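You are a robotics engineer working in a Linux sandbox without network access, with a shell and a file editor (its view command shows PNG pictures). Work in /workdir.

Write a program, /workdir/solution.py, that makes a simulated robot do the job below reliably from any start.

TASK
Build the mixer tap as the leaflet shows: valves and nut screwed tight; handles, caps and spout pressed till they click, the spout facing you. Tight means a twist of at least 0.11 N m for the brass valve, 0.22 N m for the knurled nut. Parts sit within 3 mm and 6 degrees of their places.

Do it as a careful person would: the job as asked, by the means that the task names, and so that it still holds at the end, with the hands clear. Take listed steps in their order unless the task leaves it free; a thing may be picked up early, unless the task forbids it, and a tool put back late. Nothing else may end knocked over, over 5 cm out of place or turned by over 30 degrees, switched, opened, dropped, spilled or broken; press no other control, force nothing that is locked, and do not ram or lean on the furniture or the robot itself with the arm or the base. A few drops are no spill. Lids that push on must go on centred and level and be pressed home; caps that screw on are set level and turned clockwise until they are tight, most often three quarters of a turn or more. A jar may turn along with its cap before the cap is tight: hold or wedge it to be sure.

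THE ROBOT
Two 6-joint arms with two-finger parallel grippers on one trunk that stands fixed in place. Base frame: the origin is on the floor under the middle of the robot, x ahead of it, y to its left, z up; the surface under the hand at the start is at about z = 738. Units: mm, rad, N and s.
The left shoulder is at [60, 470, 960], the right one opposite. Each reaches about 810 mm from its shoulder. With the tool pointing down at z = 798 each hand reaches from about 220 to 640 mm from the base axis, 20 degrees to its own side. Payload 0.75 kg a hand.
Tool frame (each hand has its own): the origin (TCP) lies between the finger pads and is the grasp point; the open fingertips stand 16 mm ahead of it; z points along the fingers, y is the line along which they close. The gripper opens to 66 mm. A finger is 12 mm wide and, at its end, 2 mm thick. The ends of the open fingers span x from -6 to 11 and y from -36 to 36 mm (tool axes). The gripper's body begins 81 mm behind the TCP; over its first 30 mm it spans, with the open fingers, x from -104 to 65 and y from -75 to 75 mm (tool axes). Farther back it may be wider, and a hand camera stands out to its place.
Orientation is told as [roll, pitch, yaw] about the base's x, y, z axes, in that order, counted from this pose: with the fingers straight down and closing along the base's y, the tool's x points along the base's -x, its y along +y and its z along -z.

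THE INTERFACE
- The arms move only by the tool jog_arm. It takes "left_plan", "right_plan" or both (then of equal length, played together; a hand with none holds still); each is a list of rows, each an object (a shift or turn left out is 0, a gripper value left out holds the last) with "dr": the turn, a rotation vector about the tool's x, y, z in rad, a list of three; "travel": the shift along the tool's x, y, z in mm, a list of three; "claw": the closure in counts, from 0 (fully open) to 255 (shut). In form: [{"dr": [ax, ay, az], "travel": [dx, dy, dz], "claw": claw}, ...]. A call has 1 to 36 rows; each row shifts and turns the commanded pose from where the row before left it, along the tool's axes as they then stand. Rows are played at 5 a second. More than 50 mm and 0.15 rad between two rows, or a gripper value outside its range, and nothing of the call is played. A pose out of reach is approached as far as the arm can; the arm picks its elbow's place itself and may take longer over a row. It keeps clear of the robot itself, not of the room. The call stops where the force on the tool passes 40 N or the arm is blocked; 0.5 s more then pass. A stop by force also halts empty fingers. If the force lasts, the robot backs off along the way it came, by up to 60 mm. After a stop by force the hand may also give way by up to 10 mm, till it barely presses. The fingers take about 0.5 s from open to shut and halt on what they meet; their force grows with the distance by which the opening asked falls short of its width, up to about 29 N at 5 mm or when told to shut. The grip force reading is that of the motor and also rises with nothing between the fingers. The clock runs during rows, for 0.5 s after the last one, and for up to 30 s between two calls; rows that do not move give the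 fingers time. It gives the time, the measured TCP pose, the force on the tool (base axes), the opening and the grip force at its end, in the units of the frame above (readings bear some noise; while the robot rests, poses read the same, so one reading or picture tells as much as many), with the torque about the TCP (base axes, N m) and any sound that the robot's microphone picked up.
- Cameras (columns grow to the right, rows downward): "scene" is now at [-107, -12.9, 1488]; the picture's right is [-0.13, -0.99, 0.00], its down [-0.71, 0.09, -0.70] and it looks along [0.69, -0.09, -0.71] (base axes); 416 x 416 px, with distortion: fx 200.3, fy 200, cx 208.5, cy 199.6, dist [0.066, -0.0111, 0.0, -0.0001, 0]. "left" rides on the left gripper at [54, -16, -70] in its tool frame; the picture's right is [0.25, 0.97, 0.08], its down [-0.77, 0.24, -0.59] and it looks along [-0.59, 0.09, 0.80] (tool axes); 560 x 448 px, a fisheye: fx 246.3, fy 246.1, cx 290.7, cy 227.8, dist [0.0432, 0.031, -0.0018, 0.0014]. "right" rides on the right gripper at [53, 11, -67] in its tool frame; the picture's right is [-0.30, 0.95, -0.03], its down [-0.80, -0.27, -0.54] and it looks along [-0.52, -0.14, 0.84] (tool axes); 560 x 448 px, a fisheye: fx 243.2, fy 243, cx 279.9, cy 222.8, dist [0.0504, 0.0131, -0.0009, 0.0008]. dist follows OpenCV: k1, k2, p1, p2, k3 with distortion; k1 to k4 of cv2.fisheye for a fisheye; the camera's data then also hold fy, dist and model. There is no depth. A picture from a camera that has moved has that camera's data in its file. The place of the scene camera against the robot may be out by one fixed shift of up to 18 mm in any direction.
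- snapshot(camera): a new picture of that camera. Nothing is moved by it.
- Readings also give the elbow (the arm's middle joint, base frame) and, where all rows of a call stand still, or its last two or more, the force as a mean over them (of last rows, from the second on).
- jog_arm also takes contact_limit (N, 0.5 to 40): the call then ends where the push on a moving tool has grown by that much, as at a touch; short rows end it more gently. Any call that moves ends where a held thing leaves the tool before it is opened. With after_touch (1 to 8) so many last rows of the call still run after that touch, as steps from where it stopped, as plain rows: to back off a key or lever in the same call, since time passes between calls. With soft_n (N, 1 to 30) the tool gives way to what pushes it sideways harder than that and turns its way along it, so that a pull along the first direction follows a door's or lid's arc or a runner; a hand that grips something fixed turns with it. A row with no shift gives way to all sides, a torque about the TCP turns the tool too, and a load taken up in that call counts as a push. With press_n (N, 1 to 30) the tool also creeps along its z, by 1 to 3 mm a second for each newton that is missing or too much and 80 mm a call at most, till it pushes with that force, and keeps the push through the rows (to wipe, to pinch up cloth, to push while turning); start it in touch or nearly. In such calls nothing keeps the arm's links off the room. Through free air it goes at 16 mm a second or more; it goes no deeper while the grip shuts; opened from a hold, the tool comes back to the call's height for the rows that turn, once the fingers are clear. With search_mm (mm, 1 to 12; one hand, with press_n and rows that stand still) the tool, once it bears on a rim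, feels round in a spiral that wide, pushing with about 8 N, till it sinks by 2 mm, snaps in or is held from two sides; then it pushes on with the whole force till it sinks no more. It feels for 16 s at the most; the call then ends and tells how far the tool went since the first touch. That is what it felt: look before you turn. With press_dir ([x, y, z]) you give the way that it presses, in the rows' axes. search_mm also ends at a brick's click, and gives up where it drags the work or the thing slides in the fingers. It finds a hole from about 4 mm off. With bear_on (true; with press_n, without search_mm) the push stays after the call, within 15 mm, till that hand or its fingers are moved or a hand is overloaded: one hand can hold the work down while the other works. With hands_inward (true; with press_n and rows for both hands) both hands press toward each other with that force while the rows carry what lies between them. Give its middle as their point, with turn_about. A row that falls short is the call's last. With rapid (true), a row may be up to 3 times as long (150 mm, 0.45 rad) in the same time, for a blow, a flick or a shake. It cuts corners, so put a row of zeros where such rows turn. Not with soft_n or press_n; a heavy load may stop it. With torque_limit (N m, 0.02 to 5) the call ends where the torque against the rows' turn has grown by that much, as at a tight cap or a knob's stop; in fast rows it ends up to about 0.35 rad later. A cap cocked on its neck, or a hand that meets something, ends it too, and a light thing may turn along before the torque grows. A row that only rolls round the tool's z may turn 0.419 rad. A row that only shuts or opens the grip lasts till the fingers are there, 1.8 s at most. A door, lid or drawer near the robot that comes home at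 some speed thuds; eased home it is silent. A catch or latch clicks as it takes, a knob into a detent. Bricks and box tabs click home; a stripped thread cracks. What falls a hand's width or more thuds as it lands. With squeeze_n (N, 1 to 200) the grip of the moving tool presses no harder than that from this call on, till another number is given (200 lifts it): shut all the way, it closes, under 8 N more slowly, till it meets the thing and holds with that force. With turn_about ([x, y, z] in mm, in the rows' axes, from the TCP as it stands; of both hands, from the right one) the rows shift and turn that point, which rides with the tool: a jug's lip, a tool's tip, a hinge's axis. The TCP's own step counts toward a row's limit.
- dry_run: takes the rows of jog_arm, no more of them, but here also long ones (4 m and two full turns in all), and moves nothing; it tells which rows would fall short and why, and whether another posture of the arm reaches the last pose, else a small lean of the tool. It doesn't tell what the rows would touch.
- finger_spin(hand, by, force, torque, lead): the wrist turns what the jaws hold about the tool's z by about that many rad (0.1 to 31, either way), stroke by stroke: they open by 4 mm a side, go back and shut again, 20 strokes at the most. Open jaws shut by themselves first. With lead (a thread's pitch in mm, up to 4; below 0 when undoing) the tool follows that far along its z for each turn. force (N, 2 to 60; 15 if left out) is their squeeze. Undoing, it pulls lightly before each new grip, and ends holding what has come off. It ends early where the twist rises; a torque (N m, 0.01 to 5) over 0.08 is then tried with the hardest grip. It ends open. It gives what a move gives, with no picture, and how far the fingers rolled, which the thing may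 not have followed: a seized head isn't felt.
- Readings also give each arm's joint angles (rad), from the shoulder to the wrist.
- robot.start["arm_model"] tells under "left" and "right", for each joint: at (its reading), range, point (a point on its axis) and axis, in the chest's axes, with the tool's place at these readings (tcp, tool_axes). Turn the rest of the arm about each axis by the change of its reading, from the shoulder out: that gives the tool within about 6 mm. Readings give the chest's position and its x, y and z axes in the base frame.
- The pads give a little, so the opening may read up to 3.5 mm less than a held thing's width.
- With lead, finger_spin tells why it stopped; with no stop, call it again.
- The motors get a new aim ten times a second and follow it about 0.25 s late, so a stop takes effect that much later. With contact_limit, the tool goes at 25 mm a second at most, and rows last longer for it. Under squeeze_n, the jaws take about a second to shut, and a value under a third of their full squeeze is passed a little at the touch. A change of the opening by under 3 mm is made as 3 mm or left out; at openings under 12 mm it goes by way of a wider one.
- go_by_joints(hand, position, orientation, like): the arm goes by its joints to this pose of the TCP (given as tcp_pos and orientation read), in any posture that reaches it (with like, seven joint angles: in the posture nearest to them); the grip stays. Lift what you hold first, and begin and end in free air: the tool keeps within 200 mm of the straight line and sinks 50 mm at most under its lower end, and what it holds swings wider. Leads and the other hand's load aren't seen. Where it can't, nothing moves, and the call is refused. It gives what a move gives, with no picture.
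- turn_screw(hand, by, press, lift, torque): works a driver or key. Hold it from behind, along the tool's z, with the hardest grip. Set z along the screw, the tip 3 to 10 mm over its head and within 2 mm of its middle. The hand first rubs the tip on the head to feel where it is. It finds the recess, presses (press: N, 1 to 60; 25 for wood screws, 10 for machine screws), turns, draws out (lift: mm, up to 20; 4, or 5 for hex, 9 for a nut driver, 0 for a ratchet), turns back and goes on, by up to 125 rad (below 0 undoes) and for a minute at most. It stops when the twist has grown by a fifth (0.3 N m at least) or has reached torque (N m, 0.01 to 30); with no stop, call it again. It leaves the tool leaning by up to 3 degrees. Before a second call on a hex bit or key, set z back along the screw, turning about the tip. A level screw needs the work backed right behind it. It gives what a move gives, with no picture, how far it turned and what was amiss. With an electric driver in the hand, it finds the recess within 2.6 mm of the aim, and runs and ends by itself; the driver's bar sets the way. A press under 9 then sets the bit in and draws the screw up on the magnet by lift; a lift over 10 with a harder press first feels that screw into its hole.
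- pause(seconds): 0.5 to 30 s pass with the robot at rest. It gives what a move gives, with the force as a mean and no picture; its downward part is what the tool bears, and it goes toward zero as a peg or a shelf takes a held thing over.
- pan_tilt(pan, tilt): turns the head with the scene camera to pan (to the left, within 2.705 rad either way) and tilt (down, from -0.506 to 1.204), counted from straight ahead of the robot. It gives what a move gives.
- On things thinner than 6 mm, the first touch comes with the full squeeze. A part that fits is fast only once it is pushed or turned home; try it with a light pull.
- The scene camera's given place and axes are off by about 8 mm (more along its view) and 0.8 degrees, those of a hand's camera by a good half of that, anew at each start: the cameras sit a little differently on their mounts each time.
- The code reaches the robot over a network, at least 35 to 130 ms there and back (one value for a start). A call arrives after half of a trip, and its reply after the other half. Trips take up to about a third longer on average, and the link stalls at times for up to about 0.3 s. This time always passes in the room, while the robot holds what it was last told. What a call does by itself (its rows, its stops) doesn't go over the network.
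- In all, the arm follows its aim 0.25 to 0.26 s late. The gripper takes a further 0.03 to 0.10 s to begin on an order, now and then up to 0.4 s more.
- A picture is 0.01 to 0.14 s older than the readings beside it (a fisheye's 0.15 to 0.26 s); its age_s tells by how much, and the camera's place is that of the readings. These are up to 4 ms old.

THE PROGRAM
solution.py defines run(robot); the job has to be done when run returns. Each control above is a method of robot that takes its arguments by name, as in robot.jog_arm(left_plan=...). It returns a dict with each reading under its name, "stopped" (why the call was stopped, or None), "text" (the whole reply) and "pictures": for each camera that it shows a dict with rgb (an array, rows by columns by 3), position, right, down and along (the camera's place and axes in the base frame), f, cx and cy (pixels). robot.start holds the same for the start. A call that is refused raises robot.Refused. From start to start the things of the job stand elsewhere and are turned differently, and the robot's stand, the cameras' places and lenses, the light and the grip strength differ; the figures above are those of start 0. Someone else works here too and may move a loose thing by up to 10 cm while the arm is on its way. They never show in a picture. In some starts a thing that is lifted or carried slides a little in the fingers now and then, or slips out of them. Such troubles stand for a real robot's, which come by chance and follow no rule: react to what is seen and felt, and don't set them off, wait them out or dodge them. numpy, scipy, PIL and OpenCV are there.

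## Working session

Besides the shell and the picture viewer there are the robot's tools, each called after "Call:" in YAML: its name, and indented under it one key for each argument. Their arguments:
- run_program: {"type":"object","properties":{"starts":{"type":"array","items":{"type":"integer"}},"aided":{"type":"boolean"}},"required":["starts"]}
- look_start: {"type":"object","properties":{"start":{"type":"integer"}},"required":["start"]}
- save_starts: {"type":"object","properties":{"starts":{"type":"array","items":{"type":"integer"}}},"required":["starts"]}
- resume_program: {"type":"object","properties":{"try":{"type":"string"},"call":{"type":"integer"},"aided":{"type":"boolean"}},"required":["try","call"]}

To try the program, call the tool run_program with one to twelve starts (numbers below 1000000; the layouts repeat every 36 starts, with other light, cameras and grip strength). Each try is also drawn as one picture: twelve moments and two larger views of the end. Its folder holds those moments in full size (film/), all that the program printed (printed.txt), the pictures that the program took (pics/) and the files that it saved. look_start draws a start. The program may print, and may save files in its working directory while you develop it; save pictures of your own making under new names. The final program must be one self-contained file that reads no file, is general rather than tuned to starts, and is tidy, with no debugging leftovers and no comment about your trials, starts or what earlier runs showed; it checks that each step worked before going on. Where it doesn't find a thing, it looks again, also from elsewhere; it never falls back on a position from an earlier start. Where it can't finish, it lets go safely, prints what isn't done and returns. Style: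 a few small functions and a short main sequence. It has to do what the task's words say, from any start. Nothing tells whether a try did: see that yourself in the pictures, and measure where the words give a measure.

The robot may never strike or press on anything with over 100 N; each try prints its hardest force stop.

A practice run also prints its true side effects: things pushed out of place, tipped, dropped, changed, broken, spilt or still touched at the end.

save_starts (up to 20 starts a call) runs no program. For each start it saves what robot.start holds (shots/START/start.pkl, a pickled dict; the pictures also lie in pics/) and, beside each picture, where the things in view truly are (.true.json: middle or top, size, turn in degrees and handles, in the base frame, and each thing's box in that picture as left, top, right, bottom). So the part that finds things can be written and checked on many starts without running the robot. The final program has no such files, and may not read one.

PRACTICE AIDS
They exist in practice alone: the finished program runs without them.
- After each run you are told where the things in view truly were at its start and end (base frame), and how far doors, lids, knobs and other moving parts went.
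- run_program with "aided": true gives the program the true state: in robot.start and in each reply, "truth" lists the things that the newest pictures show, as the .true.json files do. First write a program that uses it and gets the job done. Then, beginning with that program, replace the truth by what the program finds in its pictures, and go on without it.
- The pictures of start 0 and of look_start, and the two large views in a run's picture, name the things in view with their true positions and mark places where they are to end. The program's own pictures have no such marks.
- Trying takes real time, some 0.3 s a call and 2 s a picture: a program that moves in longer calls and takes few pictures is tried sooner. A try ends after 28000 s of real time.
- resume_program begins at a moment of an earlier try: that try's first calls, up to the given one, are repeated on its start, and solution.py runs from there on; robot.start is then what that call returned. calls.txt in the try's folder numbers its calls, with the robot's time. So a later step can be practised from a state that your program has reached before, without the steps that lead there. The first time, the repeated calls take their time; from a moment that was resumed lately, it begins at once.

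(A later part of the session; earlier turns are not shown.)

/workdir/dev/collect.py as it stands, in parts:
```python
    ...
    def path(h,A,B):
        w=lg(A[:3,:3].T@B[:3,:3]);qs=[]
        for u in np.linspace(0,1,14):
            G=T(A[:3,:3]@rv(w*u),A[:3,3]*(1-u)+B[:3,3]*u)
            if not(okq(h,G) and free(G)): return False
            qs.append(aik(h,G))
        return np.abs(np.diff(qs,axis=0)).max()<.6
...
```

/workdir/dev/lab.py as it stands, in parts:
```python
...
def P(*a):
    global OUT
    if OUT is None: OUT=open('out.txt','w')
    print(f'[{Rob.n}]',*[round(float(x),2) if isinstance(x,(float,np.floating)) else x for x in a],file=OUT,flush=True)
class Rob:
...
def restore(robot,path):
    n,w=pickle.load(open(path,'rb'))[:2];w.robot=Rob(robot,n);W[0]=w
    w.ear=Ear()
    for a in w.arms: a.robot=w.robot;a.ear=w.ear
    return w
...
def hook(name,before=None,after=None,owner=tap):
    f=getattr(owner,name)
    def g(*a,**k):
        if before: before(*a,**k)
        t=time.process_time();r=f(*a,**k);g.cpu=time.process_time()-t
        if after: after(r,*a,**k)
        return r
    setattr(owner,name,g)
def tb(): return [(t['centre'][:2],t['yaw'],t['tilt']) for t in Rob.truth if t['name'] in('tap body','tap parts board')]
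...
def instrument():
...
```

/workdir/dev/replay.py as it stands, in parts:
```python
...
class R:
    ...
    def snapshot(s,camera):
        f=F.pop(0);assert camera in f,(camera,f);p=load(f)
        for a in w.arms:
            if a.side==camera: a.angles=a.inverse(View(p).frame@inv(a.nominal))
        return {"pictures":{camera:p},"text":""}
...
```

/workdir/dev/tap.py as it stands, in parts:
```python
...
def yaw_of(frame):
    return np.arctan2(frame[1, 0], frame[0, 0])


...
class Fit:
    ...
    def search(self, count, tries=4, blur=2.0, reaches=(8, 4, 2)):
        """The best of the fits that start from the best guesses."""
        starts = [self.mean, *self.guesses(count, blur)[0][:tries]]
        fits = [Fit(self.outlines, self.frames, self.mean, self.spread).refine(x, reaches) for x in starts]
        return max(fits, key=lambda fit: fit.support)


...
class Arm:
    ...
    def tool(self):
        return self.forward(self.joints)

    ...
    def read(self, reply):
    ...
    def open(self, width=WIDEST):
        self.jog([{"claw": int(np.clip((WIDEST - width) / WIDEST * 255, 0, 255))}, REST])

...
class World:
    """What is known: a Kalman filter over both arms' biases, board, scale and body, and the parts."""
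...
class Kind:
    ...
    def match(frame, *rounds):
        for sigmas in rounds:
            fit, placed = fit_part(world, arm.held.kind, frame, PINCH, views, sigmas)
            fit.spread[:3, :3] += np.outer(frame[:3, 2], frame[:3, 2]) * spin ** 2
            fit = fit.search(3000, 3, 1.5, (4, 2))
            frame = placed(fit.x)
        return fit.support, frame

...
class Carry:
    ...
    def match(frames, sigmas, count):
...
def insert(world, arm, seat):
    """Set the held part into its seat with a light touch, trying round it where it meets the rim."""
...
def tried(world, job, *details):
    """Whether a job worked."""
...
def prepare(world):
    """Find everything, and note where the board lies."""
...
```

View /workdir/tmp/m.png

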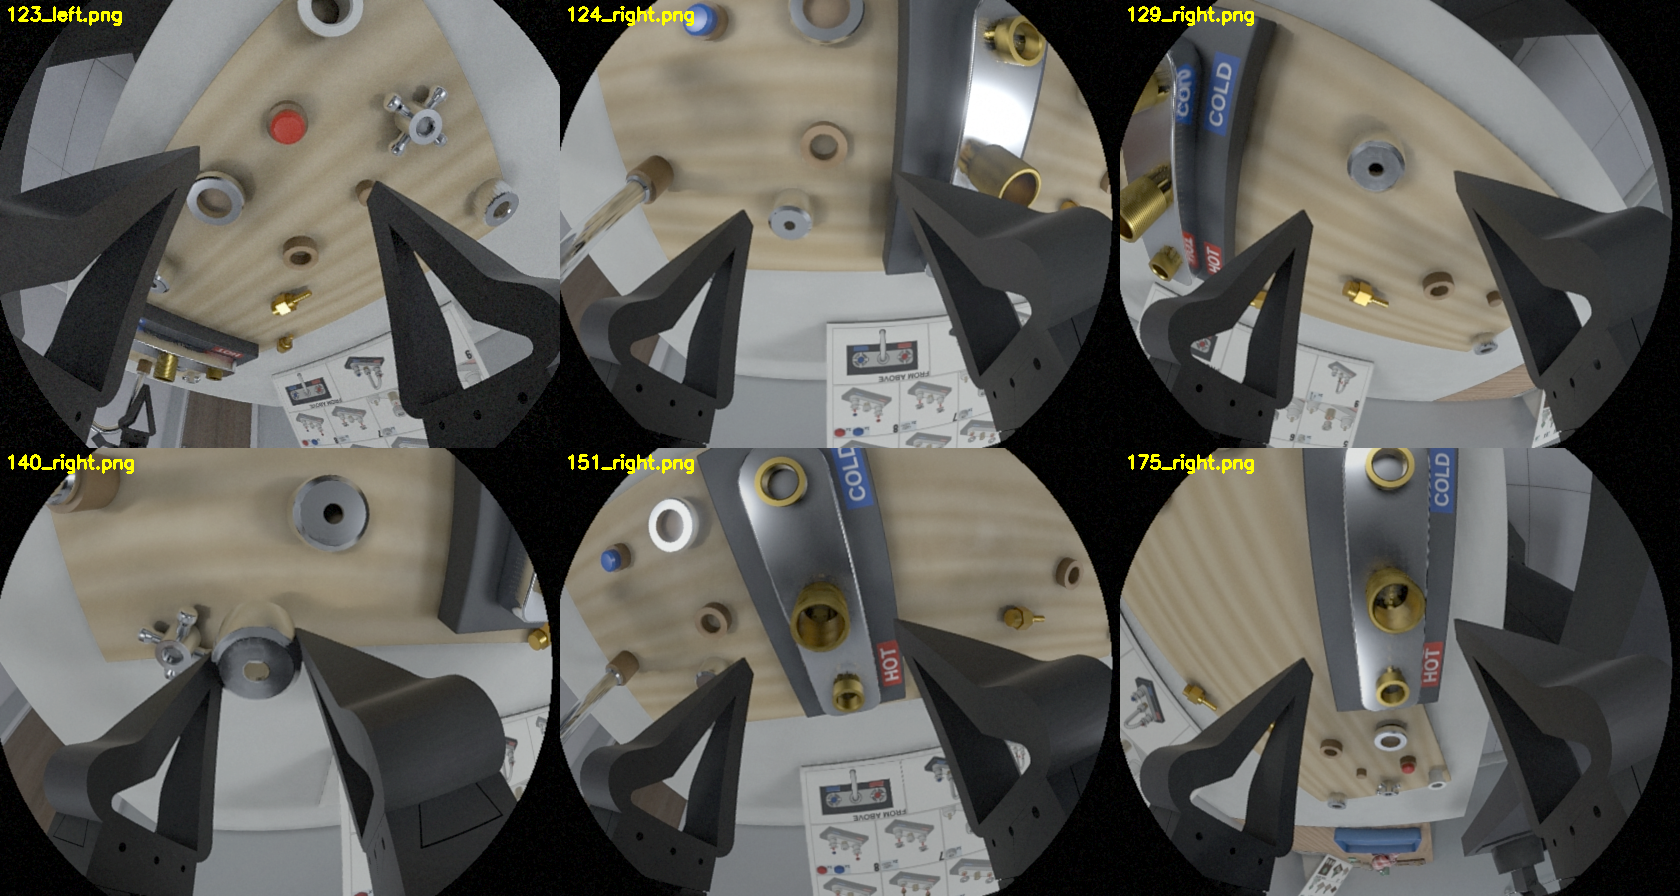

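View /workdir/tmp/s.png

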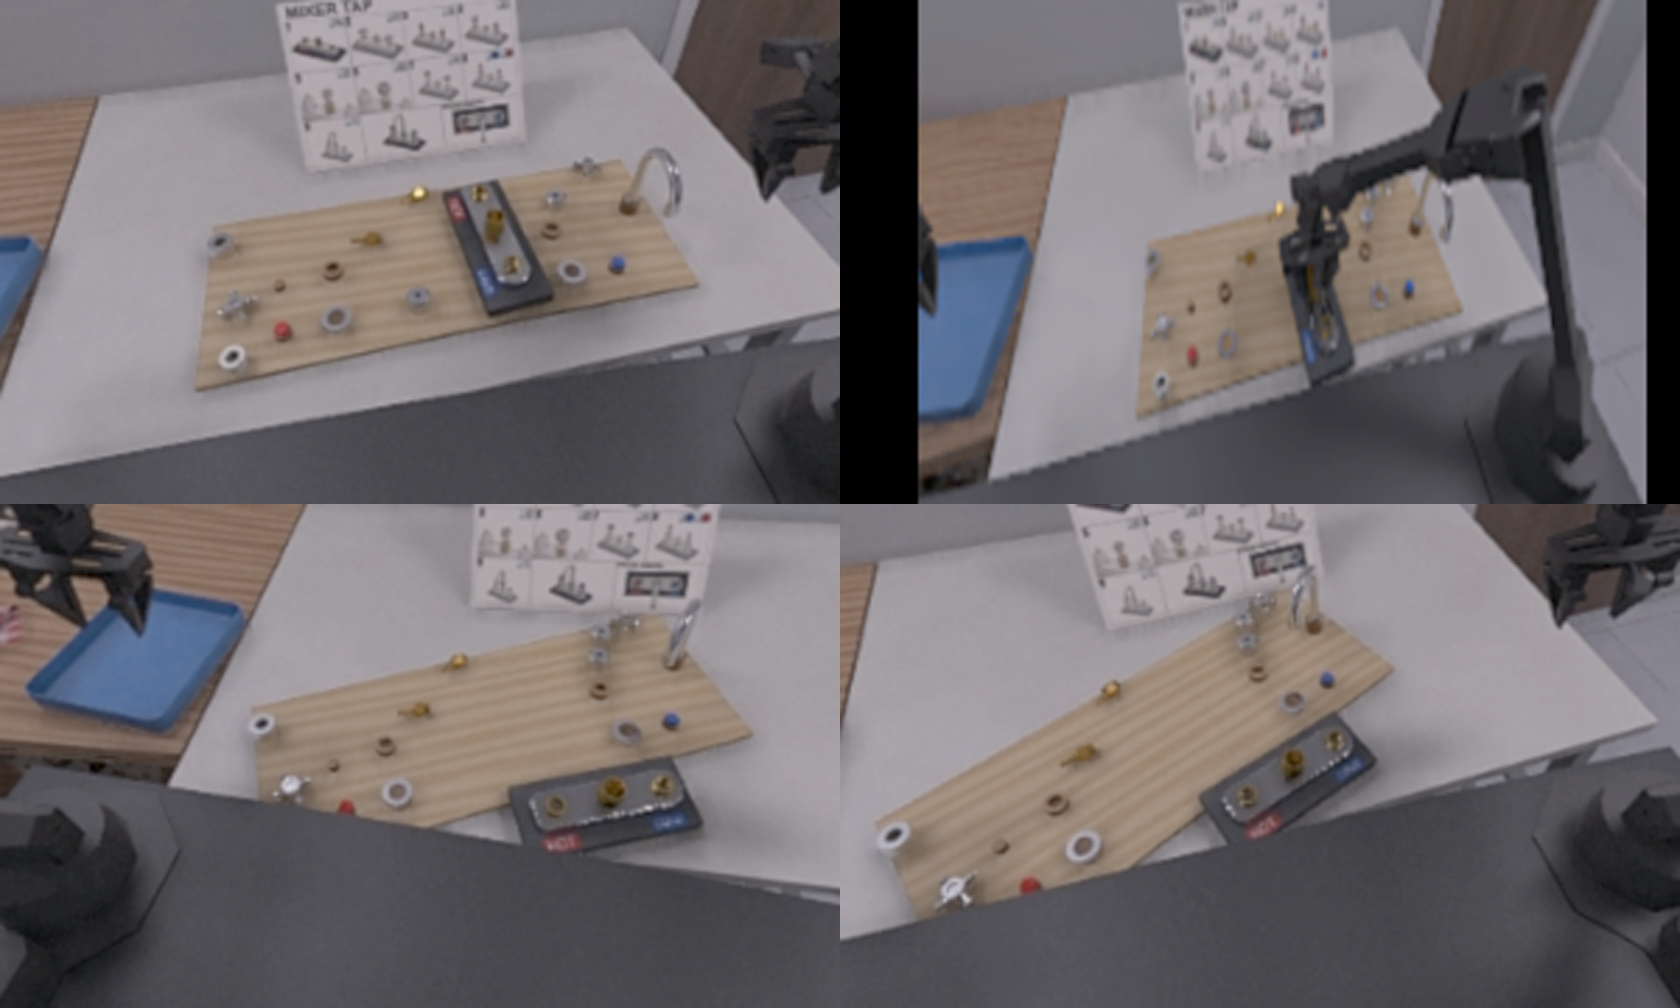

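```bash
cd /workdir && ls dev && cat dev/lab.py; ls runs | sed -n 1,200p | tr '\n' ' '; for r in runs/045_*; do wc -l $r/solution.py; done; cat $(ls -d runs/045_* | head -1)/solution.py | head -40
```

```text
__pycache__
build.py
collect.py
ctl.py
det.py
ed.py
edge.py
geo.py
lab.py
lg.sh
mont.py
mont2.py
pl.py
plot.py
prep.py
replay.py
see.py
shapes.py
stub_aided.py
stub_prep.py
stub_survey.py
sum.py
tap.py
import sys,pickle,os,time,traceback
import tap
from tap import *
np.set_printoptions(precision=1,suppress=True,linewidth=190)
NAME={'trim ring':'ring','nylon bush':'bush','knurled nut':'nut','valve cover':'cover','red cap':'cap','blue cap':'cap','cross handle':'handle','brass valve':'valve','curved spout':'spout'}
OUT=None;W=[None]
def P(*a):
    global OUT
    if OUT is None: OUT=open('out.txt','w')
    print(f'[{Rob.n}]',*[round(float(x),2) if isinstance(x,(float,np.floating)) else x for x in a],file=OUT,flush=True)
class Rob:
    n=0;truth=[];last=None;t=0
    def __init__(s,robot,n=0): s.r=robot;s.start=robot.start;s.Refused=robot.Refused;Rob.n=n;Rob.truth=robot.start.get('truth',[]);s.seen=list(Rob.truth)
    def __getattr__(s,name):
        def call(**kw):
            r=getattr(s.r,name)(**kw);Rob.n+=1;Rob.last=r;Rob.t=r.get('t',Rob.t)
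            if 'truth' in r: Rob.truth=r['truth'];s.seen+=r['truth']
            extra=[l for l in r['text'].split('\n') if not l.startswith(('t:','left_','right_','chest','head','left joints','right joints','stops so far','truth'))] if name!='snapshot' else []
            if extra: P('   >>',name,' / '.join(extra).split('; the commanded')[0][:230])
            return r
        return call
def keep(w,tag,*more):
    r=w.robot;w.robot=None
    for a in w.arms: a.robot=None
    pickle.dump((Rob.n,w,*more),open(f'state_{tag}.pkl','wb'));w.robot=r
    for a in w.arms: a.robot=r
def restore(robot,path):
    n,w=pickle.load(open(path,'rb'))[:2];w.robot=Rob(robot,n);W[0]=w
    w.ear=Ear()
    for a in w.arms: a.robot=w.robot;a.ear=w.ear
    return w
def true_parts(w):
    seen=w.robot.seen;b=[t for t in seen if t['name']=='tap parts board'][-1];off=w.board[:3,3]-[*b['centre'][:2],b['foot_top_z'][0]+12*w.scale];out=[]
    for t in seen[::-1]:
        k=NAME.get(t['name'])
        if not k: continue
        if k=='spout': F=w.board@w.at(345,20.5,2)@rz(np.radians(t['yaw']-b['yaw']))@rx(.05)
        else: F=at(*(t['centre']+off))@rz(np.radians(t['yaw']))@rx(np.radians(t['tilt']))@w.at(0,0,-KINDS[k].height/2)
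        same=[p for p in out if p.kind==k]
        if len(same)<KINDS[k].count and all(norm((p.frame-F)[:3,3])>25 for p in same): out.append(Part(k,t['name'].split()[0] if k in('cap','valve') else 'chrome' if k=='spout' else 'grey',F))
    return out
def rel(name,near=None):
    """truth of a thing in the body's frame"""
    b=[t for t in Rob.truth if t['name']=='tap body']
    if not b: return ''
    b=b[0];B=inv(at(*b['centre'][:2],b['foot_top_z'][0])@rz(np.radians(b['yaw'])));s=b['size'][0]/260
    L=[(apply(B,[*t['centre'][:2],t['foot_top_z'][0]])/s,t['yaw']-b['yaw'],t['tilt']) for t in Rob.truth if NAME.get(t['name'])==name]
    if near is not None: L=sorted(L,key=lambda l:norm(l[0][:2]-near[:2]))[:1]
    return 'T'+' '.join(f'{l[0]} y{l[1]:.0f} t{l[2]}' for l in L)
def show(M): return np.r_[M[:3,3],np.degrees(turn_of(M))]
def onbody(w,F):
    M=inv(w.body)@F;return f'{M[:3,3]/w.scale} y{np.degrees(yaw_of(M)):.0f} t{np.degrees(np.arccos(M[2,2].clip(-1,1))):.1f}'
def where(w,p,F=None):
    F=p.frame if F is None else F;return f'{p.kind} {onbody(w,F)} '+rel(p.kind,(inv(w.body)@F)[:3,3])
def inhand(a): return where(W[0],a.held,a.tool@a.hold) if a.held else ''
def hook(name,before=None,after=None,owner=tap):
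    f=getattr(owner,name)
    def g(*a,**k):
        if before: before(*a,**k)
        t=time.process_time();r=f(*a,**k);g.cpu=time.process_time()-t
        if after: after(r,*a,**k)
        return r
    setattr(owner,name,g)
def tb(): return [(t['centre'][:2],t['yaw'],t['tilt']) for t in Rob.truth if t['name'] in('tap body','tap parts board')]
def lean(M): return int(round(np.degrees(np.arccos(np.clip(-M[2,2],-1,1)))))
def instrument():
    tap.print=lambda *a:P('!!',*a)
    hook('__init__',after=lambda r,w,robot:W.__setitem__(0,w),owner=World)
    hook('locate',after=lambda r,w,a,v,wide:r or P('   locate failed'),owner=World)
    hook('winding',after=lambda r,*a:P('   winding',len(r)),owner=Route)
    hook('fit_mount',after=lambda r,*a:P('calibrate',r[1]))
    hook('mount',before=lambda w,k,c,x:(P('==',k,x,'t',Rob.t),keep(w,Rob.n)))
    hook('face_front',before=lambda w:(P('== body t',Rob.t),keep(w,Rob.n)))
    est=lambda w:(w.state[17:19],np.degrees(wrap(w.state[19])),w.state[12:14],np.degrees(wrap(w.state[15])),tb())
    hook('plan_turn',before=lambda w,a:keep(w,Rob.n),after=lambda r,w,a:P('turn',np.degrees(a),'from',(inv(w.board)@w.body)[:2,3],'to',(inv(w.board)@r[0][-1])[:2,3],r[0][-1][:2,3],[p.kind for p in r[1]]))
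    hook('slide_board',before=lambda w,g:P('slide by',(g-w.board)[:2,3],'to',g[:2,3]),after=lambda r,w,g:P('slid',*est(w)))
    hook('carry_body',after=lambda r,w,*a:P('carried',*est(w)))
    hook('follow',after=lambda r,a,path,push=None:push and push<0 and P('   pull',push,a.force,a.twist,a.width,(a.tool-a.forward(path[-1]))[:2,3],a.tool[2,3]),owner=Arm)
    hook('relax',before=lambda a:norm(a.force)>18 and P('   relax from',a.force,a.twist,a.width),owner=Arm)
    hook('pick',before=lambda w,c:P('pick',c.arm.side,'cost',c.cost,'leans',lean(c.part.frame@c.grip),lean(c.frame@c.grip),where(w,c.part)),after=lambda r,w,c:P('   got',c.arm.width-c.width,show(c.grip@c.arm.hold)))
    hook('best_relay',after=lambda r,w,*a:P('relay to',onbody(w,r.frame),'cpu',tap.best_relay.cpu))
    hook('refit',after=lambda r,w,p,v,s:len(v)<=3 and (P('   refit',r,where(w,p)),keep(w,Rob.n)))
    hook('refit_hold',after=lambda r,w,a,v,h:(P('   hold',r,a.hold[:3,3],inhand(a)),keep(w,Rob.n)))
    hook('lower',after=lambda r,a,g,s,e:P('   lower',r,'of',s,a.force,inhand(a)))
    hook('push_home',after=lambda r,a,m:P('   push',a.ear.clicked,a.force,inhand(a)))
    hook('shut',after=lambda r,a:P('   shut',a.width,Rob.last[a.side+'_gripper_force'],a.force),owner=Arm)
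    hook('inspect',after=lambda r,w,a,p:P('   level',r-KINDS[p.kind].level,p.fast))
    hook('roll',after=lambda r,a,ang,*x,**k:ang>0 and P('   roll',ang,a.angles[5],'tw',a.twist,a.width,a.force),owner=Arm)
    def saveviews(r,w,*a):
        P('survey',len(r),w.state[12:]);keep(w,f'survey{Rob.n}',[(v.lens,v.frame,v.cover) for v in r],true_parts(w) if Rob.truth else None,w.robot.seen[-600:])
    hook('survey',after=saveviews)
    def found(r,w,V):
        M=MERIT;T=true_parts(w) if Rob.truth else [];tl=lambda p:np.degrees(np.arccos(p.frame[2,2].clip(-1,1)))
        def one(p):
            t=min([t for t in T if t.kind==p.kind] or [p],key=lambda t:norm(middle_of(w,t)-middle_of(w,p)));d=norm(middle_of(w,t)-middle_of(w,p))
            return f'{p.kind[:3]}{M.get(id(p),0)*100:.0f}'+(f't{tl(p):.0f}' if tl(p)>5 else '')+('S' if p.seat is not None else '')+(f'(BAD d{d:.0f} t{tl(t):.0f})' if d>8 or abs(tl(t)-tl(p))>9 else '')
        P('found',len(w.parts),*[one(p) for p in w.parts if id(p) in M or (p.kind=='spout' and p.seat is None)],'cpu',round(tap.find_parts.cpu));keep(w,Rob.n)
    MERIT={};hook('accept',before=lambda w,f,l:MERIT.update({id(p):m for m,p in f}))
    hook('find_parts',after=found)
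def go(robot,state=None,first=0):
    instrument()
    try:
        if state is None: return tap.run(Rob(robot))
        w=restore(robot,'/workdir/runs/'+state)
        if first<0: tap.persist(w,tap.face_front)
        for s in STEPS[max(first,0):]: tap.persist(w,tap.mount,*s)
        tap.persist(w,tap.put_back)
        for a in w.arms: w.travel(a,a.home)
    except Exception: P('!! CRASH',traceback.format_exc())
    finally: P('END t',Rob.t,'cpu',time.process_time())
002_start1 005_start0 006_start0 006_start1 006_start2 006_start3 007_start0 007_start10 007_start16 007_start28 007_start3 007_start5 008_start4 008_start7 009_start25 009_start26 009_start29 009_start7 010_start26 011_start25 012_start25 013_start25 014_start25 015_start25 016_start25 017_start25 018_start25 018_start7 019_start7 020_start25 021_start14 021_start23 022_start14 023_start1 023_start21 023_start30 023_start32 024_start1 024_start21 024_start32 025_start1 025_start21 025_start30 025_start7 026_start21 026_start25 027_start25 028_start16 028_start28 028_start32 028_start9 029_start38 029_start42 029_start44 029_start47 029_start48 029_start49 029_start51 029_start53 029_start54 029_start56 029_start63 029_start65 030_start101 030_start45 030_start52 030_start59 030_start64 030_start68 030_start74 030_start80 030_start89 030_start92 031_start110 031_start116 031_start124 031_start137 032_start110 032_start137 033_start110 034_start108 035_start108 036_start108 038_start114 038_start116 038_start124 038_start125 038_start136 038_start140 039_start108 039_start116 039_start137 039_start59 039_start92 040_start124 041_start116 042_start116 043_start104 043_start117 043_start122 043_start129 043_start131 043_start138 044_start145 044_start147 044_start148 044_start149 044_start151 044_start154 044_start155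 044_start156 044_start157 044_start159 044_start162 044_start163 045_start145 045_start149 045_start151 045_start155 045_start156 045_start157 045_start159 045_start162 046_start164 046_start166 046_start168 046_start169 046_start170 046_start171 046_start175 046_start177 048_start178 048_start179 048_start193 048_start195 048_start197 048_start201 048_start205 048_start213 049_start216 049_start217 049_start218 049_start219 049_start221 049_start223 049_start224 049_start225 051_start220 051_start222 051_start226 051_start227 051_start228 051_start230 051_start232 051_start234 3 runs/045_start145/solution.py
3 runs/045_start149/solution.py
3 runs/045_start151/solution.py
3 runs/045_start155/solution.py
3 runs/045_start156/solution.py
3 runs/045_start157/solution.py
3 runs/045_start159/solution.py
3 runs/045_start162/solution.py
import sys;sys.path.insert(0,'/workdir/dev')
import lab
def run(robot): lab.go(robot)
```

```bash
cd /workdir && cp solution.py tmp/solution_051.py && cat > dev/turnlab.py <<'E'
"""run only prepare + face_front, with the truth after each pull"""
from lab import *
import lab,tap
def go(robot,peek=True,state=None):
    instrument()
    def after(r,a,path,push=None):
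        if peek and push and push<0:
            a.robot.snapshot(camera='scene');P('      truth',tb(),'tool',a.tool[:3,3],np.degrees(yaw_of(a.tool)))
    hook('follow',after=after,owner=Arm)
    try:
        if state: w=restore(robot,'/workdir/runs/'+state)
        else: w=World(Rob(robot));tap.prepare(w)
        tap.tried(w,tap.face_front);tap.tried(w,World.park)
    except Exception: P('!! CRASH',traceback.format_exc())
    finally: P('END t',Rob.t,'cpu',time.process_time())
E
cat > solution.py <<'E'
import sys;sys.path.insert(0,'/workdir/dev')
import turnlab
def run(robot): turnlab.go(robot)
E
grep -hE "^\[[0-9]+\] (turn|carried|slid|slide by)" runs/04[3-5]_*/out.txt | cut -c1-220 | head -70
```

```text
[70] slide by [ -94.  -202.9] to [ 428.2 -248.8]
[96] slid [ 492.1 -264.4] 96.74 [ 431.6 -241.9] -88.21 [([493.0, -259.0], 97.0, 0), ([434.0, -236.0], -88.0, 0)]
[96] turn 137.51 from [24.4 59.7] to [20. 60.] [ 492.2 -260. ] ['cover']
[114] turn 137.51 from [26.2 58.6] to [20. 60.] [ 492.6 -259.6] []
[141] carried [ 489.7 -261.9] -126.02 [ 430.4 -240.4] -88.21 [([491.0, -254.0], -125.0, 0), ([434.0, -236.0], -88.0, 0)]
[141] turn 36.09 from [23.4 58.6] to [20. 60.] [ 491.  -258.5] []
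[168] carried [ 488.8 -257.1] -90.02 [ 430.8 -241.8] -88.48 [([491.0, -252.0], -89.0, 0), ([434.0, -236.0], -88.0, 0)]
[856] slide by [ 84.4 207.7] to [522.1 -45.9]
[883] slid [578.9 -67.5] -90.43 [520.3 -52. ] -88.4 [([577.0, -61.0], -89.0, 0), ([520.0, -45.0], -88.0, 0)]
[70] slide by [ -77.3 -205.2] to [ 390.3 -238.8]
[171] slid [ 427.9 -228.9] 109.79 [ 396.7 -234. ] -86.69 [([430.0, -230.0], 110.0, 0), ([400.0, -235.0], -87.0, 0)]
[171] turn 137.51 from [-3.3 31.5] to [-10.  70.] [ 466. -220.] []
[199] carried [ 464.  -221.6] -113.24 [ 394.8 -235.6] -86.9 [([468.0, -222.0], -113.0, 0), ([401.0, -234.0], -87.0, 0)]
[199] turn 22.76 from [-10.2  69.8] to [-10.  70.] [ 464.2 -221.9] []
[226] carried [ 463.8 -224.6] -91.85 [ 394.9 -235.2] -87.05 [([468.0, -225.0], -92.0, 0), ([400.0, -234.0], -87.0, 0)]
[888] slide by [ 69.8 200.7] to [467.6 -33.5]
[917] slid [538.4 -30.7] -91.43 [469.6 -41.2] -86.5 [([540.0, -31.0], -92.0, 0), ([473.0, -41.0], -86.0, 0)]
[70] slide by [-80.8 159.6] to [370.8 187.9]
[96] slid [419.2 167.8] 6.37 [373.9 183.2] -89.43 [([422.0, 165.0], 6.0, 0), ([378.0, 182.0], -90.0, 0)]
[96] turn -95.98 from [15.8 45.1] to [20. 50.] [424.1 163.7] []
[124] carried [421.3 164. ] -90.31 [373.5 183.7] -89.29 [([425.0, 163.0], -91.0, 0), ([378.0, 182.0], -90.0, 0)]
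[663] slide by [  76.3 -155.8] to [451.7  28.3]
[689] slid [498.9  15.1] -90.65 [451.   31.3] -89.64 [([499.0, 11.0], -91.0, 0), ([453.0, 30.0], -90.0, 0)]
[70] slide by [-97.6 161.5] to [436.  188.3]
[98] slid [418.2 206.3] -3.52 [440.9 178.9] -90.03 [([415.0, 207.0], -4.0, 0), ([439.0, 181.0], -90.0, 0)]
[98] turn -85.52 from [-27.4 -22.7] to [-10. -10.] [430.9 188.9] []
[126] carried [427.5 190.1] -89.79 [440.2 180.8] -90.01 [([425.0, 191.0], -89.0, 0), ([439.0, 181.0], -90.0, 0)]
[765] slide by [  91.7 -154. ] to [533.6  26.8]
[793] slid [520.   48.7] -90.4 [533.   35.5] -91.39 [([518.0, 48.0], -91.0, 0), ([532.0, 37.0], -91.0, 0)]
[70] slide by [-103.5 -188.9] to [ 407.  -283.5]
[96] slid [ 446.7 -268.6] -169.88 [ 410.7 -281.3] -96.88 [([448.0, -268.0], -169.0, 0), ([413.0, -281.0], -97.0, 0)]
[96] turn 79.37 from [-16.9  34.2] to [-10.  40.] [ 451.6 -276.1] ['valve']
[115] turn 79.42 from [-17.1  33.5] to [-10.  40.] [ 452.9 -274.3] []
[142] carried [ 448.4 -274.5] -89.94 [ 410.8 -279.4] -97.29 [([450.0, -277.0], -90.0, 0), ([413.0, -281.0], -97.0, 0)]
[782] slide by [ 98.2 183.3] to [510.6 -94.6]
[811] slid [546.1 -97.2] -89.59 [ 508.7 -102. ] -96.69 [([546.0, -99.0], -90.0, 0), ([510.0, -103.0], -97.0, 0)]
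[70] turn 100.91 from [101.7  57.2] to [ 20. -10.] [ 392.7 -104.4] ['cover', 'valve']
[90] turn 100.78 from [101.6  57. ] to [ 20. -10.] [ 391.3 -105.2] ['valve']
[113] turn 99.92 from [102.5  57.8] to [ 20. -10.] [ 390.  -105.5] []
[140] carried [ 387.4 -108.2] -90.62 [401.8 -86.6] -97.68 [([386.0, -110.0], -91.0, 0), ([402.0, -87.0], -97.0, 0)]
[140] slide by [12.3 70.1] to [414.2 -16.5]
[166] slid [401.  -44.3] -91.39 [414.8 -22.9] -97.38 [([398.0, -46.0], -91.0, 0), ([414.0, -24.0], -98.0, 0)]
[768] slide by [ -9.6 -63.4] to [405.2 -85.9]
[797] slid [ 393.5 -101.5] -90.72 [407.2 -80.8] -97.24 [([390.0, -103.0], -91.0, 0), ([405.0, -81.0], -97.0, 0)]
[70] slide by [-36.7 -34. ] to [ 415.  -150.7]
[119] slid [ 435.5 -143.3] -84.73 [ 421.7 -146.3] -84.41 [([433.0, -146.0], -85.0, 0), ([420.0, -148.0], -85.0, 0)]
[752] slide by [30.2 28. ] to [ 451.6 -116.7]
[779] slid [ 462.7 -120.4] -85.3 [ 449.6 -123.4] -84.02 [([460.0, -124.0], -85.0, 0), ([448.0, -125.0], -85.0, 0)]
[70] slide by [-37.4 -42.4] to [ 406.1 -144.3]
[97] slid [ 406.2 -217.1] -172.65 [ 409.2 -141.5] -86.69 [([407.0, -215.0], -173.0, 0), ([411.0, -139.0], -87.0, 0)]
[97] turn 81.96 from [75.3 -7.4] to [ 10. -70.] [ 339.9 -155.5] ['cover']
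[116] turn 82.1 from [75.7 -7.3] to [ 10. -70.] [ 341.  -153.7] []
[140] carried [ 342.9 -159.8] -105.64 [ 399.5 -144.8] -85.41 [([342.0, -159.0], -105.0, 0), ([408.0, -119.0], -82.0, 0)]
[140] turn 16.63 from [ 10.5 -57.6] to [ 20. -60.] [ 341.3 -169.5] []
[167] carried [ 339.3 -170.6] -89.02 [ 396.8 -147.5] -84.9 [([340.0, -170.0], -89.0, 0), ([408.0, -121.0], -82.0, 0)]
[167] slide by [ -6.9 102.3] to [389.8 -45.2]
[193] slid [322.4 -95.6] -92.43 [392.3 -51.6] -85.52 [([322.0, -93.0], -93.0, 0), ([393.0, -49.0], -86.0, 0)]
[782] slide by [ 50.2 -53.5] to [ 443.5 -101.9]
[808] slid [ 368.2 -138.5] -94.83 [440.7 -96.3] -87.57 [([369.0, -137.0], -95.0, 0), ([442.0, -94.0], -88.0, 0)]
[70] slide by [ -52. -136.] to [ 413.5 -205.7]
[114] slid [ 399.  -210.8] -109.19 [ 416.8 -199.1] -94.96 [([399.0, -212.0], -110.0, 0), ([417.0, -200.0], -96.0, 0)]
[114] turn 19.15 from [ 13.2 -16.7] to [ 10. -10.] [ 406.  -208.2] ['bush']
[141] turn 19.11 from [ 14.2 -17.2] to [ 10. -10.] [ 406.  -207.4] []
[168] carried [ 402.5 -208.9] -90.34 [ 415.5 -198.7] -95.38 [([403.0, -211.0], -91.0, 0), ([418.0, -200.0], -96.0, 0)]
[815] slide by [ 50.8 128.8] to [465.5 -69.7]
[844] slid [452.9 -88.2] -89.59 [467.5 -77.6] -94.4 [([453.0, -90.0], -90.0, 0), ([468.0, -78.0], -95.0, 0)]
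[70] slide by [-38.9 -41.1] to [ 435.1 -166. ]
[97] slid [ 357.1 -166.3] 127.94 [ 440.7 -160.2] -88.71 [([360.0, -165.0], 127.0, 0), ([443.0, -159.0], -89.0, 0)]
[97] turn 137.51 from [  4.2 -83.8] to [  0. -70.] [ 370.7 -161.8] []
[125] carried [ 367.7 -163.8] -95.35 [ 440.8 -159. ] -88.56 [([371.0, -164.0], -95.0, 0), ([443.0, -159.0], -89.0, 0)]
```

Call:
run_program:
  starts: [226]
  aided: true

```text
start 226: the program ran to its end; ended at 304 s after 170 calls; force stops 0; side effects: none; picture: runs/052_start226/film.png
truly, at the start (base frame, mm): tap body middle [441.0, -176.0, 783.0], turned -172.0 degrees; trim ring middle [345.0, 72.0, 755.0], turned -87.0 degrees; valve cover middle [355.0, -46.0, 757.0], turned 154.0 degrees; trim ring middle [366.0, -282.0, 755.0], turned -87.0 degrees; valve cover middle [512.0, -299.0, 757.0], turned 29.0 degrees; nylon bush middle [305.0, 205.0, 757.0], turned 25.0 degrees; brass valve middle [482.0, 24.0, 754.0], turned 177.0 degrees; cross handle middle [390.0, 212.0, 755.0], turned -70.0 degrees; red cap middle [340.0, 147.0, 758.0], turned -87.0 degrees; brass valve middle [564.0, -61.0, 754.0], turned -150.0 degrees; cross handle middle [584.0, -382.0, 755.0], turned 154.0 degrees; blue cap middle [371.0, -357.0, 758.0], turned -87.0 degrees; knurled nut middle [506.0, 248.0, 755.0], turned 72.0 degrees; curved spout middle [435.0, -424.0, 831.0], turned -86.0 degrees; tap parts board middle [444.0, -100.0, 752.0], turned -87.0 degrees
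truly, at the end (base frame, mm): tap body middle [335.0, -158.0, 780.0], turned -93.0 degrees; trim ring middle [354.0, 32.0, 755.0], turned -75.0 degrees; valve cover middle [650.0, -315.0, 757.0], turned 124.0 degrees; trim ring middle [445.0, -311.0, 755.0], turned -75.0 degrees; valve cover middle [591.0, -299.0, 757.0], turned 40.0 degrees; nylon bush middle [289.0, 155.0, 757.0], turned 37.0 degrees; brass valve middle [498.0, 12.0, 754.0], turned -171.0 degrees; cross handle middle [370.0, 179.0, 755.0], turned -59.0 degrees; red cap middle [333.0, 105.0, 758.0], turned -75.0 degrees; brass valve middle [594.0, -55.0, 754.0], turned -139.0 degrees; cross handle middle [678.0, -365.0, 755.0], turned 166.0 degrees; blue cap middle [463.0, -383.0, 758.0], turned -75.0 degrees; knurled nut middle [477.0, 237.0, 755.0], turned 83.0 degrees; curved spout middle [539.0, -436.0, 831.0], turned -74.0 degrees; blue tray middle [441.0, 641.0, 752.0], turned -94.0 degrees
```

```bash
cd /workdir && cp tmp/solution_051.py solution.py; grep -vE "refit|hold |lower|got|pick" runs/052_start226/out.txt | cut -c1-200; echo; grep -hE "\] turn .*\[\]" -A60 runs/0[234]*/out.txt | grep -E "\] (turn .*\[\]|carried)" | grep -A1 -E "to \[ *-?[0-9.]+ +-?(60|70)\.\]" | grep -v '^--' | cut -c1-190 | sort -u | wc -l
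```

```text
[8] calibrate 0.94
[16] calibrate 0.92
[74] survey 26 [ 443.4 -101.9  744.7   -1.5    0.9  439.5 -175.9    3.3]
[74] found 13 spo55 rin65 bus66 rin70 cov53 han54 cov57 han48 nut65 val57t90 val60t90 cap86 cap92 cpu 38
[74] == body t 111.6
[74] slide by [-37.5 -42.4] to [ 405.9 -144.3]
[86]    shut 24.6 32.8 [-0.5 -0.4  5.8]
[87]    shut 30.6 32.6 [-2.5 -1.9  3.3]
[100] slid [ 406.8 -215.9] -172.68 [ 409.9 -140.2] -86.67 [([409.0, -214.0], -173.0, 0), ([412.0, -137.0], -87.0, 0)]
[100] turn 82.16 from [75.4 -7.4] to [ 10. -70.] [ 340.6 -154.3] ['cover']
[100] relay to [-110.9  177.3    0. ] y128 t0.0 cpu 3.8
[112]    shut 34.2 33.7 [0.  0.2 2.8]
[121] turn 82.11 from [75.2 -6.7] to [ 10. -70.] [ 341.6 -153. ] []
[127]    shut 50.4 33.4 [3.2 4.  6.7]
[128]    pull -12 [ -2.2  -1.3 -25.8] 0.02 50.4 [0.5 0.3] 789.2
[129]       truth [([409.0, -214.0], -173.0, 0), ([412.0, -137.0], -87.0, 0)] tool [ 410.3 -215.   789.2] -172.57
[130]    pull -12 [  7.    4.9 -23.8] 0.01 50.4 [0.9 0.2] 787.32
[131]       truth [([397.0, -203.0], -173.0, 0), ([412.0, -137.0], -87.0, 0)] tool [ 398.2 -203.5  787.3] -172.96
[132]    pull -12 [ 14.    3.9 -17.2] -0.17 50.4 [ 8.4 -5.8] 787.33
[133]       truth [([386.0, -191.0], -174.0, 1), ([412.0, -137.0], -87.0, 0)] tool [ 386.9 -192.2  787.3] -174.16
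[134]    pull -12 [ 12.2   3.6 -18.9] -0.04 50.4 [ 7.4 -6. ] 787.13
[135]       truth [([366.0, -174.0], -173.0, 1), ([406.0, -132.0], -87.0, 0)] tool [ 367.2 -175.   787.1] -172.84
[136]    pull -12 [  8.5   4.3 -21.8] -0.15 50.4 [ 2.8 -3.6] 785.91
[137]       truth [([345.0, -156.0], -172.0, 1), ([405.0, -132.0], -87.0, 0)] tool [ 345.9 -157.1  785.9] -172.04
[138]    pull -12 [  1.9   1.6 -20.7] -0.26 50.4 [ 0.7 -2.1] 785.91
[139]       truth [([343.0, -154.0], -161.0, 1), ([405.0, -132.0], -87.0, 0)] tool [ 343.7 -155.1  785.9] -160.41
[140]    pull -12 [  0.4   3.7 -23.7] -0.51 50.4 [-3.8  0.9] 786.19
[141]       truth [([338.0, -151.0], -151.0, 1), ([406.0, -132.0], -87.0, 0)] tool [ 339.1 -151.5  786.2] -149.64
[142]    pull -12 [  0.4   3.9 -26.5] -0.23 51.7 [-2.1 -0.5] 786.79
[143]       truth [([339.0, -154.0], -142.0, 1), ([416.0, -134.0], -85.0, 0)] tool [ 340.5 -152.5  786.8] -135.94
[144]    pull -12 [  1.1   5.2 -20.2] -0.87 53.0 [-3.9  0.2] 787.28
[145]       truth [([336.0, -154.0], -134.0, 1), ([425.0, -134.0], -84.0, 0)] tool [ 338.3 -151.4  787.3] -124.31
[146]    pull -12 [  0.8   4.1 -21.6] -0.69 53.4 [-1.1 -2. ] 787.69
[147]       truth [([340.0, -157.0], -118.0, 1), ([450.0, -134.0], -81.0, 0)] tool [ 340.6 -153.2  787.7] -106.66
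[148]    pull -12 [  0.3   2.4 -19.6] -1.05 54.4 [-1.6 -1.3] 788.28
[149]       truth [([339.0, -157.0], -109.0, 0), ([462.0, -129.0], -79.0, 0)] tool [ 339.7 -152.3  788.3] -95.83
[150]    pull -12 [  2.5   4.1 -20.4] -0.79 55.4 [-0.6 -1.2] 788.98
[151]       truth [([341.0, -157.0], -94.0, 0), ([483.0, -116.0], -75.0, 0)] tool [ 340.1 -152.1  789. ] -79.15
[152]    pull -12 [  1.6   3.3 -19.2] -1.07 55.4 [-1.6 -1.8] 789.08
[153]       truth [([340.0, -158.0], -94.0, 1), ([483.0, -116.0], -75.0, 0)] tool [ 339.1 -152.8  789.1] -78.3
[154]    pull -12 [  0.3   2.3 -20. ] -1.34 55.4 [-1.6 -1.8] 789.08
[155]       truth [([340.0, -158.0], -94.0, 1), ([483.0, -116.0], -75.0, 0)] tool [ 339.1 -152.8  789.1] -78.3
[156]    pull -6 [-6.2 -5.6 -2.4] -0.18 55.0 [-0.1  0.2] 788.88
[157]       truth [([340.0, -158.0], -94.0, 1), ([483.0, -116.0], -75.0, 0)] tool [ 339.  -152.6  788.9] -78.93
[163] carried [ 334.9 -159.1] -94.02 [ 372.4 -139.2] -85.67 [([335.0, -158.0], -93.0, 6), ([483.0, -116.0], -75.0, 0)]
[163] slide by [ 16.7 104. ] to [389.1 -35.2]
[167]    locate failed
[167]    locate failed
[167] !! Trouble: the board is not where it was.
[170] END t 303.8 cpu 71.16

24
```

```bash
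cd /workdir && export OMP_NUM_THREADS=1 && cat > tmp/turnstat.py <<'E'
import sys,re,glob,ast;sys.path.insert(0,'/workdir/dev')
import numpy as np
from tap import *
for run in sorted(glob.glob('/workdir/runs/0[2-5]*')):
    if int(run.split('/')[-1][:3])<29: continue
    try: L=open(run+'/out.txt').read().split('\n')
    except: continue
    last=None;cur=None
    for l in L:
        m=re.search(r'\[\(\[.*\)\]',l)
        if re.search(r'\] turn .*\[\]',l): cur=[l,[]]
        elif cur and ' pull -12' in l:
            f=re.match(r'.*pull -12 \[(.*?)\] (\S+) (\S+) \[.*\] (\S+)',l)
            if f: cur[1].append([*map(float,f[1].split()),float(f[2]),float(f[3]),float(f[4])])
        elif cur and ' carried ' in l and cur[1]:
            T=ast.literal_eval(m[0]) if m else None;A=np.array(cur[1]);g=re.match(r'.*turn (\S+) from \[(.*?)\] to \[(.*?)\]',cur[0])
            mv=(np.subtract(T[1][0],last[1][0]).round().tolist(),T[1][1]-last[1][1]) if T and last and len(T)==2==len(last) else None
            print(run[-8:].strip('tars'),'ang',round(float(g[1])),'y',round(float(g[2].split()[1])),'->',round(float(g[3].split()[1])),'end',T and (T[0][1],T[0][2]),'| Fz',round(np.median(A[:,2])),'Fxy',round(np.hypot(A[:,0],A[:,1]).max()),'tw',round(np.abs(A[:,3]).max(),2),'pry',round(np.ptp(A[:,4]),1),'rise',round(A[-1,5]-A[0,5],1),'| board',mv)
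            cur=None
        if m and (' slid ' in l or ' carried ' in l): last=ast.literal_eval(m[0])
E
python tmp/turnstat.py
```

```text
110 ang 50 y 6 -> 20 end (-91.0, 0) | Fz -24 Fxy 8 tw 0.08 pry 0.0 rise 10.0 | board ([0.0, 0.0], 0.0)
137 ang 10 y -82 -> -70 end (-91.0, 0) | Fz -26 Fxy 7 tw 0.05 pry 0.0 rise 9.8 | board ([0.0, 0.0], 0.0)
108 ang 17 y -12 -> -10 end (-90.0, 0) | Fz -27 Fxy 9 tw 0.06 pry 0.0 rise 3.2 | board ([0.0, 0.0], 0.0)
114 ang 138 y -51 -> -50 end (-116.0, 0) | Fz -23 Fxy 6 tw 0.1 pry 0.0 rise 10.8 | board ([0.0, 0.0], 0.0)
114 ang 26 y -52 -> -50 end (-91.0, 0) | Fz -25 Fxy 7 tw 0.06 pry 0.0 rise 5.4 | board ([0.0, 0.0], 0.0)
124 ang 90 y -20 -> -10 end (-148.0, 0) | Fz -20 Fxy 15 tw 0.85 pry 5.2 rise 5.2 | board ([2.0, -3.0], 1.0)
124 ang 58 y -16 -> -10 end (-92.0, 0) | Fz -27 Fxy 8 tw 0.72 pry 0.0 rise 1.6 | board ([0.0, 0.0], 0.0)
125 ang -138 y 59 -> 70 end (-74.0, 0) | Fz -22 Fxy 11 tw 0.05 pry 0.0 rise 12.6 | board ([0.0, 0.0], 0.0)
125 ang -16 y 68 -> 60 end (-89.0, 0) | Fz -15 Fxy 17 tw 1.01 pry 0.5 rise -0.7 | board ([-1.0, 0.0], 0.0)
136 ang -119 y 27 -> 0 end (-90.0, 0) | Fz -25 Fxy 8 tw 0.08 pry 0.0 rise 5.3 | board ([0.0, 0.0], 0.0)
104 ang 138 y 59 -> 60 end (-125.0, 0) | Fz -26 Fxy 9 tw 0.06 pry 0.3 rise 8.5 | board ([0.0, 0.0], 0.0)
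104 ang 36 y 59 -> 60 end (-89.0, 0) | Fz -28 Fxy 8 tw 0.06 pry 0.0 rise 3.3 | board ([0.0, 0.0], 0.0)
117 ang 138 y 32 -> 70 end (-113.0, 0) | Fz -22 Fxy 9 tw 0.07 pry 0.0 rise 10.9 | board ([1.0, 1.0], 0.0)
117 ang 23 y 70 -> 70 end (-92.0, 0) | Fz -24 Fxy 11 tw 0.79 pry 0.3 rise 0.8 | board ([-1.0, 0.0], 0.0)
122 ang -96 y 45 -> 50 end (-91.0, 0) | Fz -26 Fxy 9 tw 0.06 pry 0.0 rise 7.6 | board ([0.0, 0.0], 0.0)
129 ang -86 y -23 -> -10 end (-89.0, 0) | Fz -28 Fxy 9 tw 0.09 pry 0.0 rise 6.1 | board ([0.0, 0.0], 0.0)
138 ang 79 y 34 -> 40 end (-90.0, 0) | Fz -26 Fxy 8 tw 0.09 pry 0.0 rise -0.6 | board ([0.0, 0.0], 0.0)
147 ang 100 y 58 -> -10 end (-91.0, 0) | Fz -24 Fxy 11 tw 0.04 pry 0.0 rise 10.5 | board None
154 ang 82 y -7 -> -70 end (-105.0, 0) | Fz -20 Fxy 16 tw 1.29 pry 5.1 rise 7.1 | board ([-3.0, 20.0], 5.0)
154 ang 17 y -58 -> -60 end (-89.0, 0) | Fz -22 Fxy 19 tw 0.55 pry 0.3 rise 0.3 | board ([0.0, -2.0], 0.0)
163 ang 19 y -17 -> -10 end (-91.0, 0) | Fz -28 Fxy 8 tw 0.09 pry 0.0 rise 7.2 | board ([1.0, 0.0], 0.0)
145 ang 138 y -84 -> -70 end (-95.0, 0) | Fz -24 Fxy 8 tw 0.06 pry 0.0 rise 9.2 | board ([0.0, 0.0], 0.0)
155 ang -81 y -30 -> -40 end (-91.0, 0) | Fz -23 Fxy 9 tw 0.05 pry 0.0 rise 10.4 | board ([0.0, 0.0], 0.0)
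156 ang 31 y -71 -> -60 end (-90.0, 0) | Fz -23 Fxy 7 tw 0.03 pry 0.0 rise 9.6 | board ([0.0, 0.0], 0.0)
226 ang 82 y -7 -> -70 end (-93.0, 6) | Fz -21 Fxy 15 tw 1.34 pry 5.0 rise -0.1 | board ([71.0, 21.0], 12.0)
```

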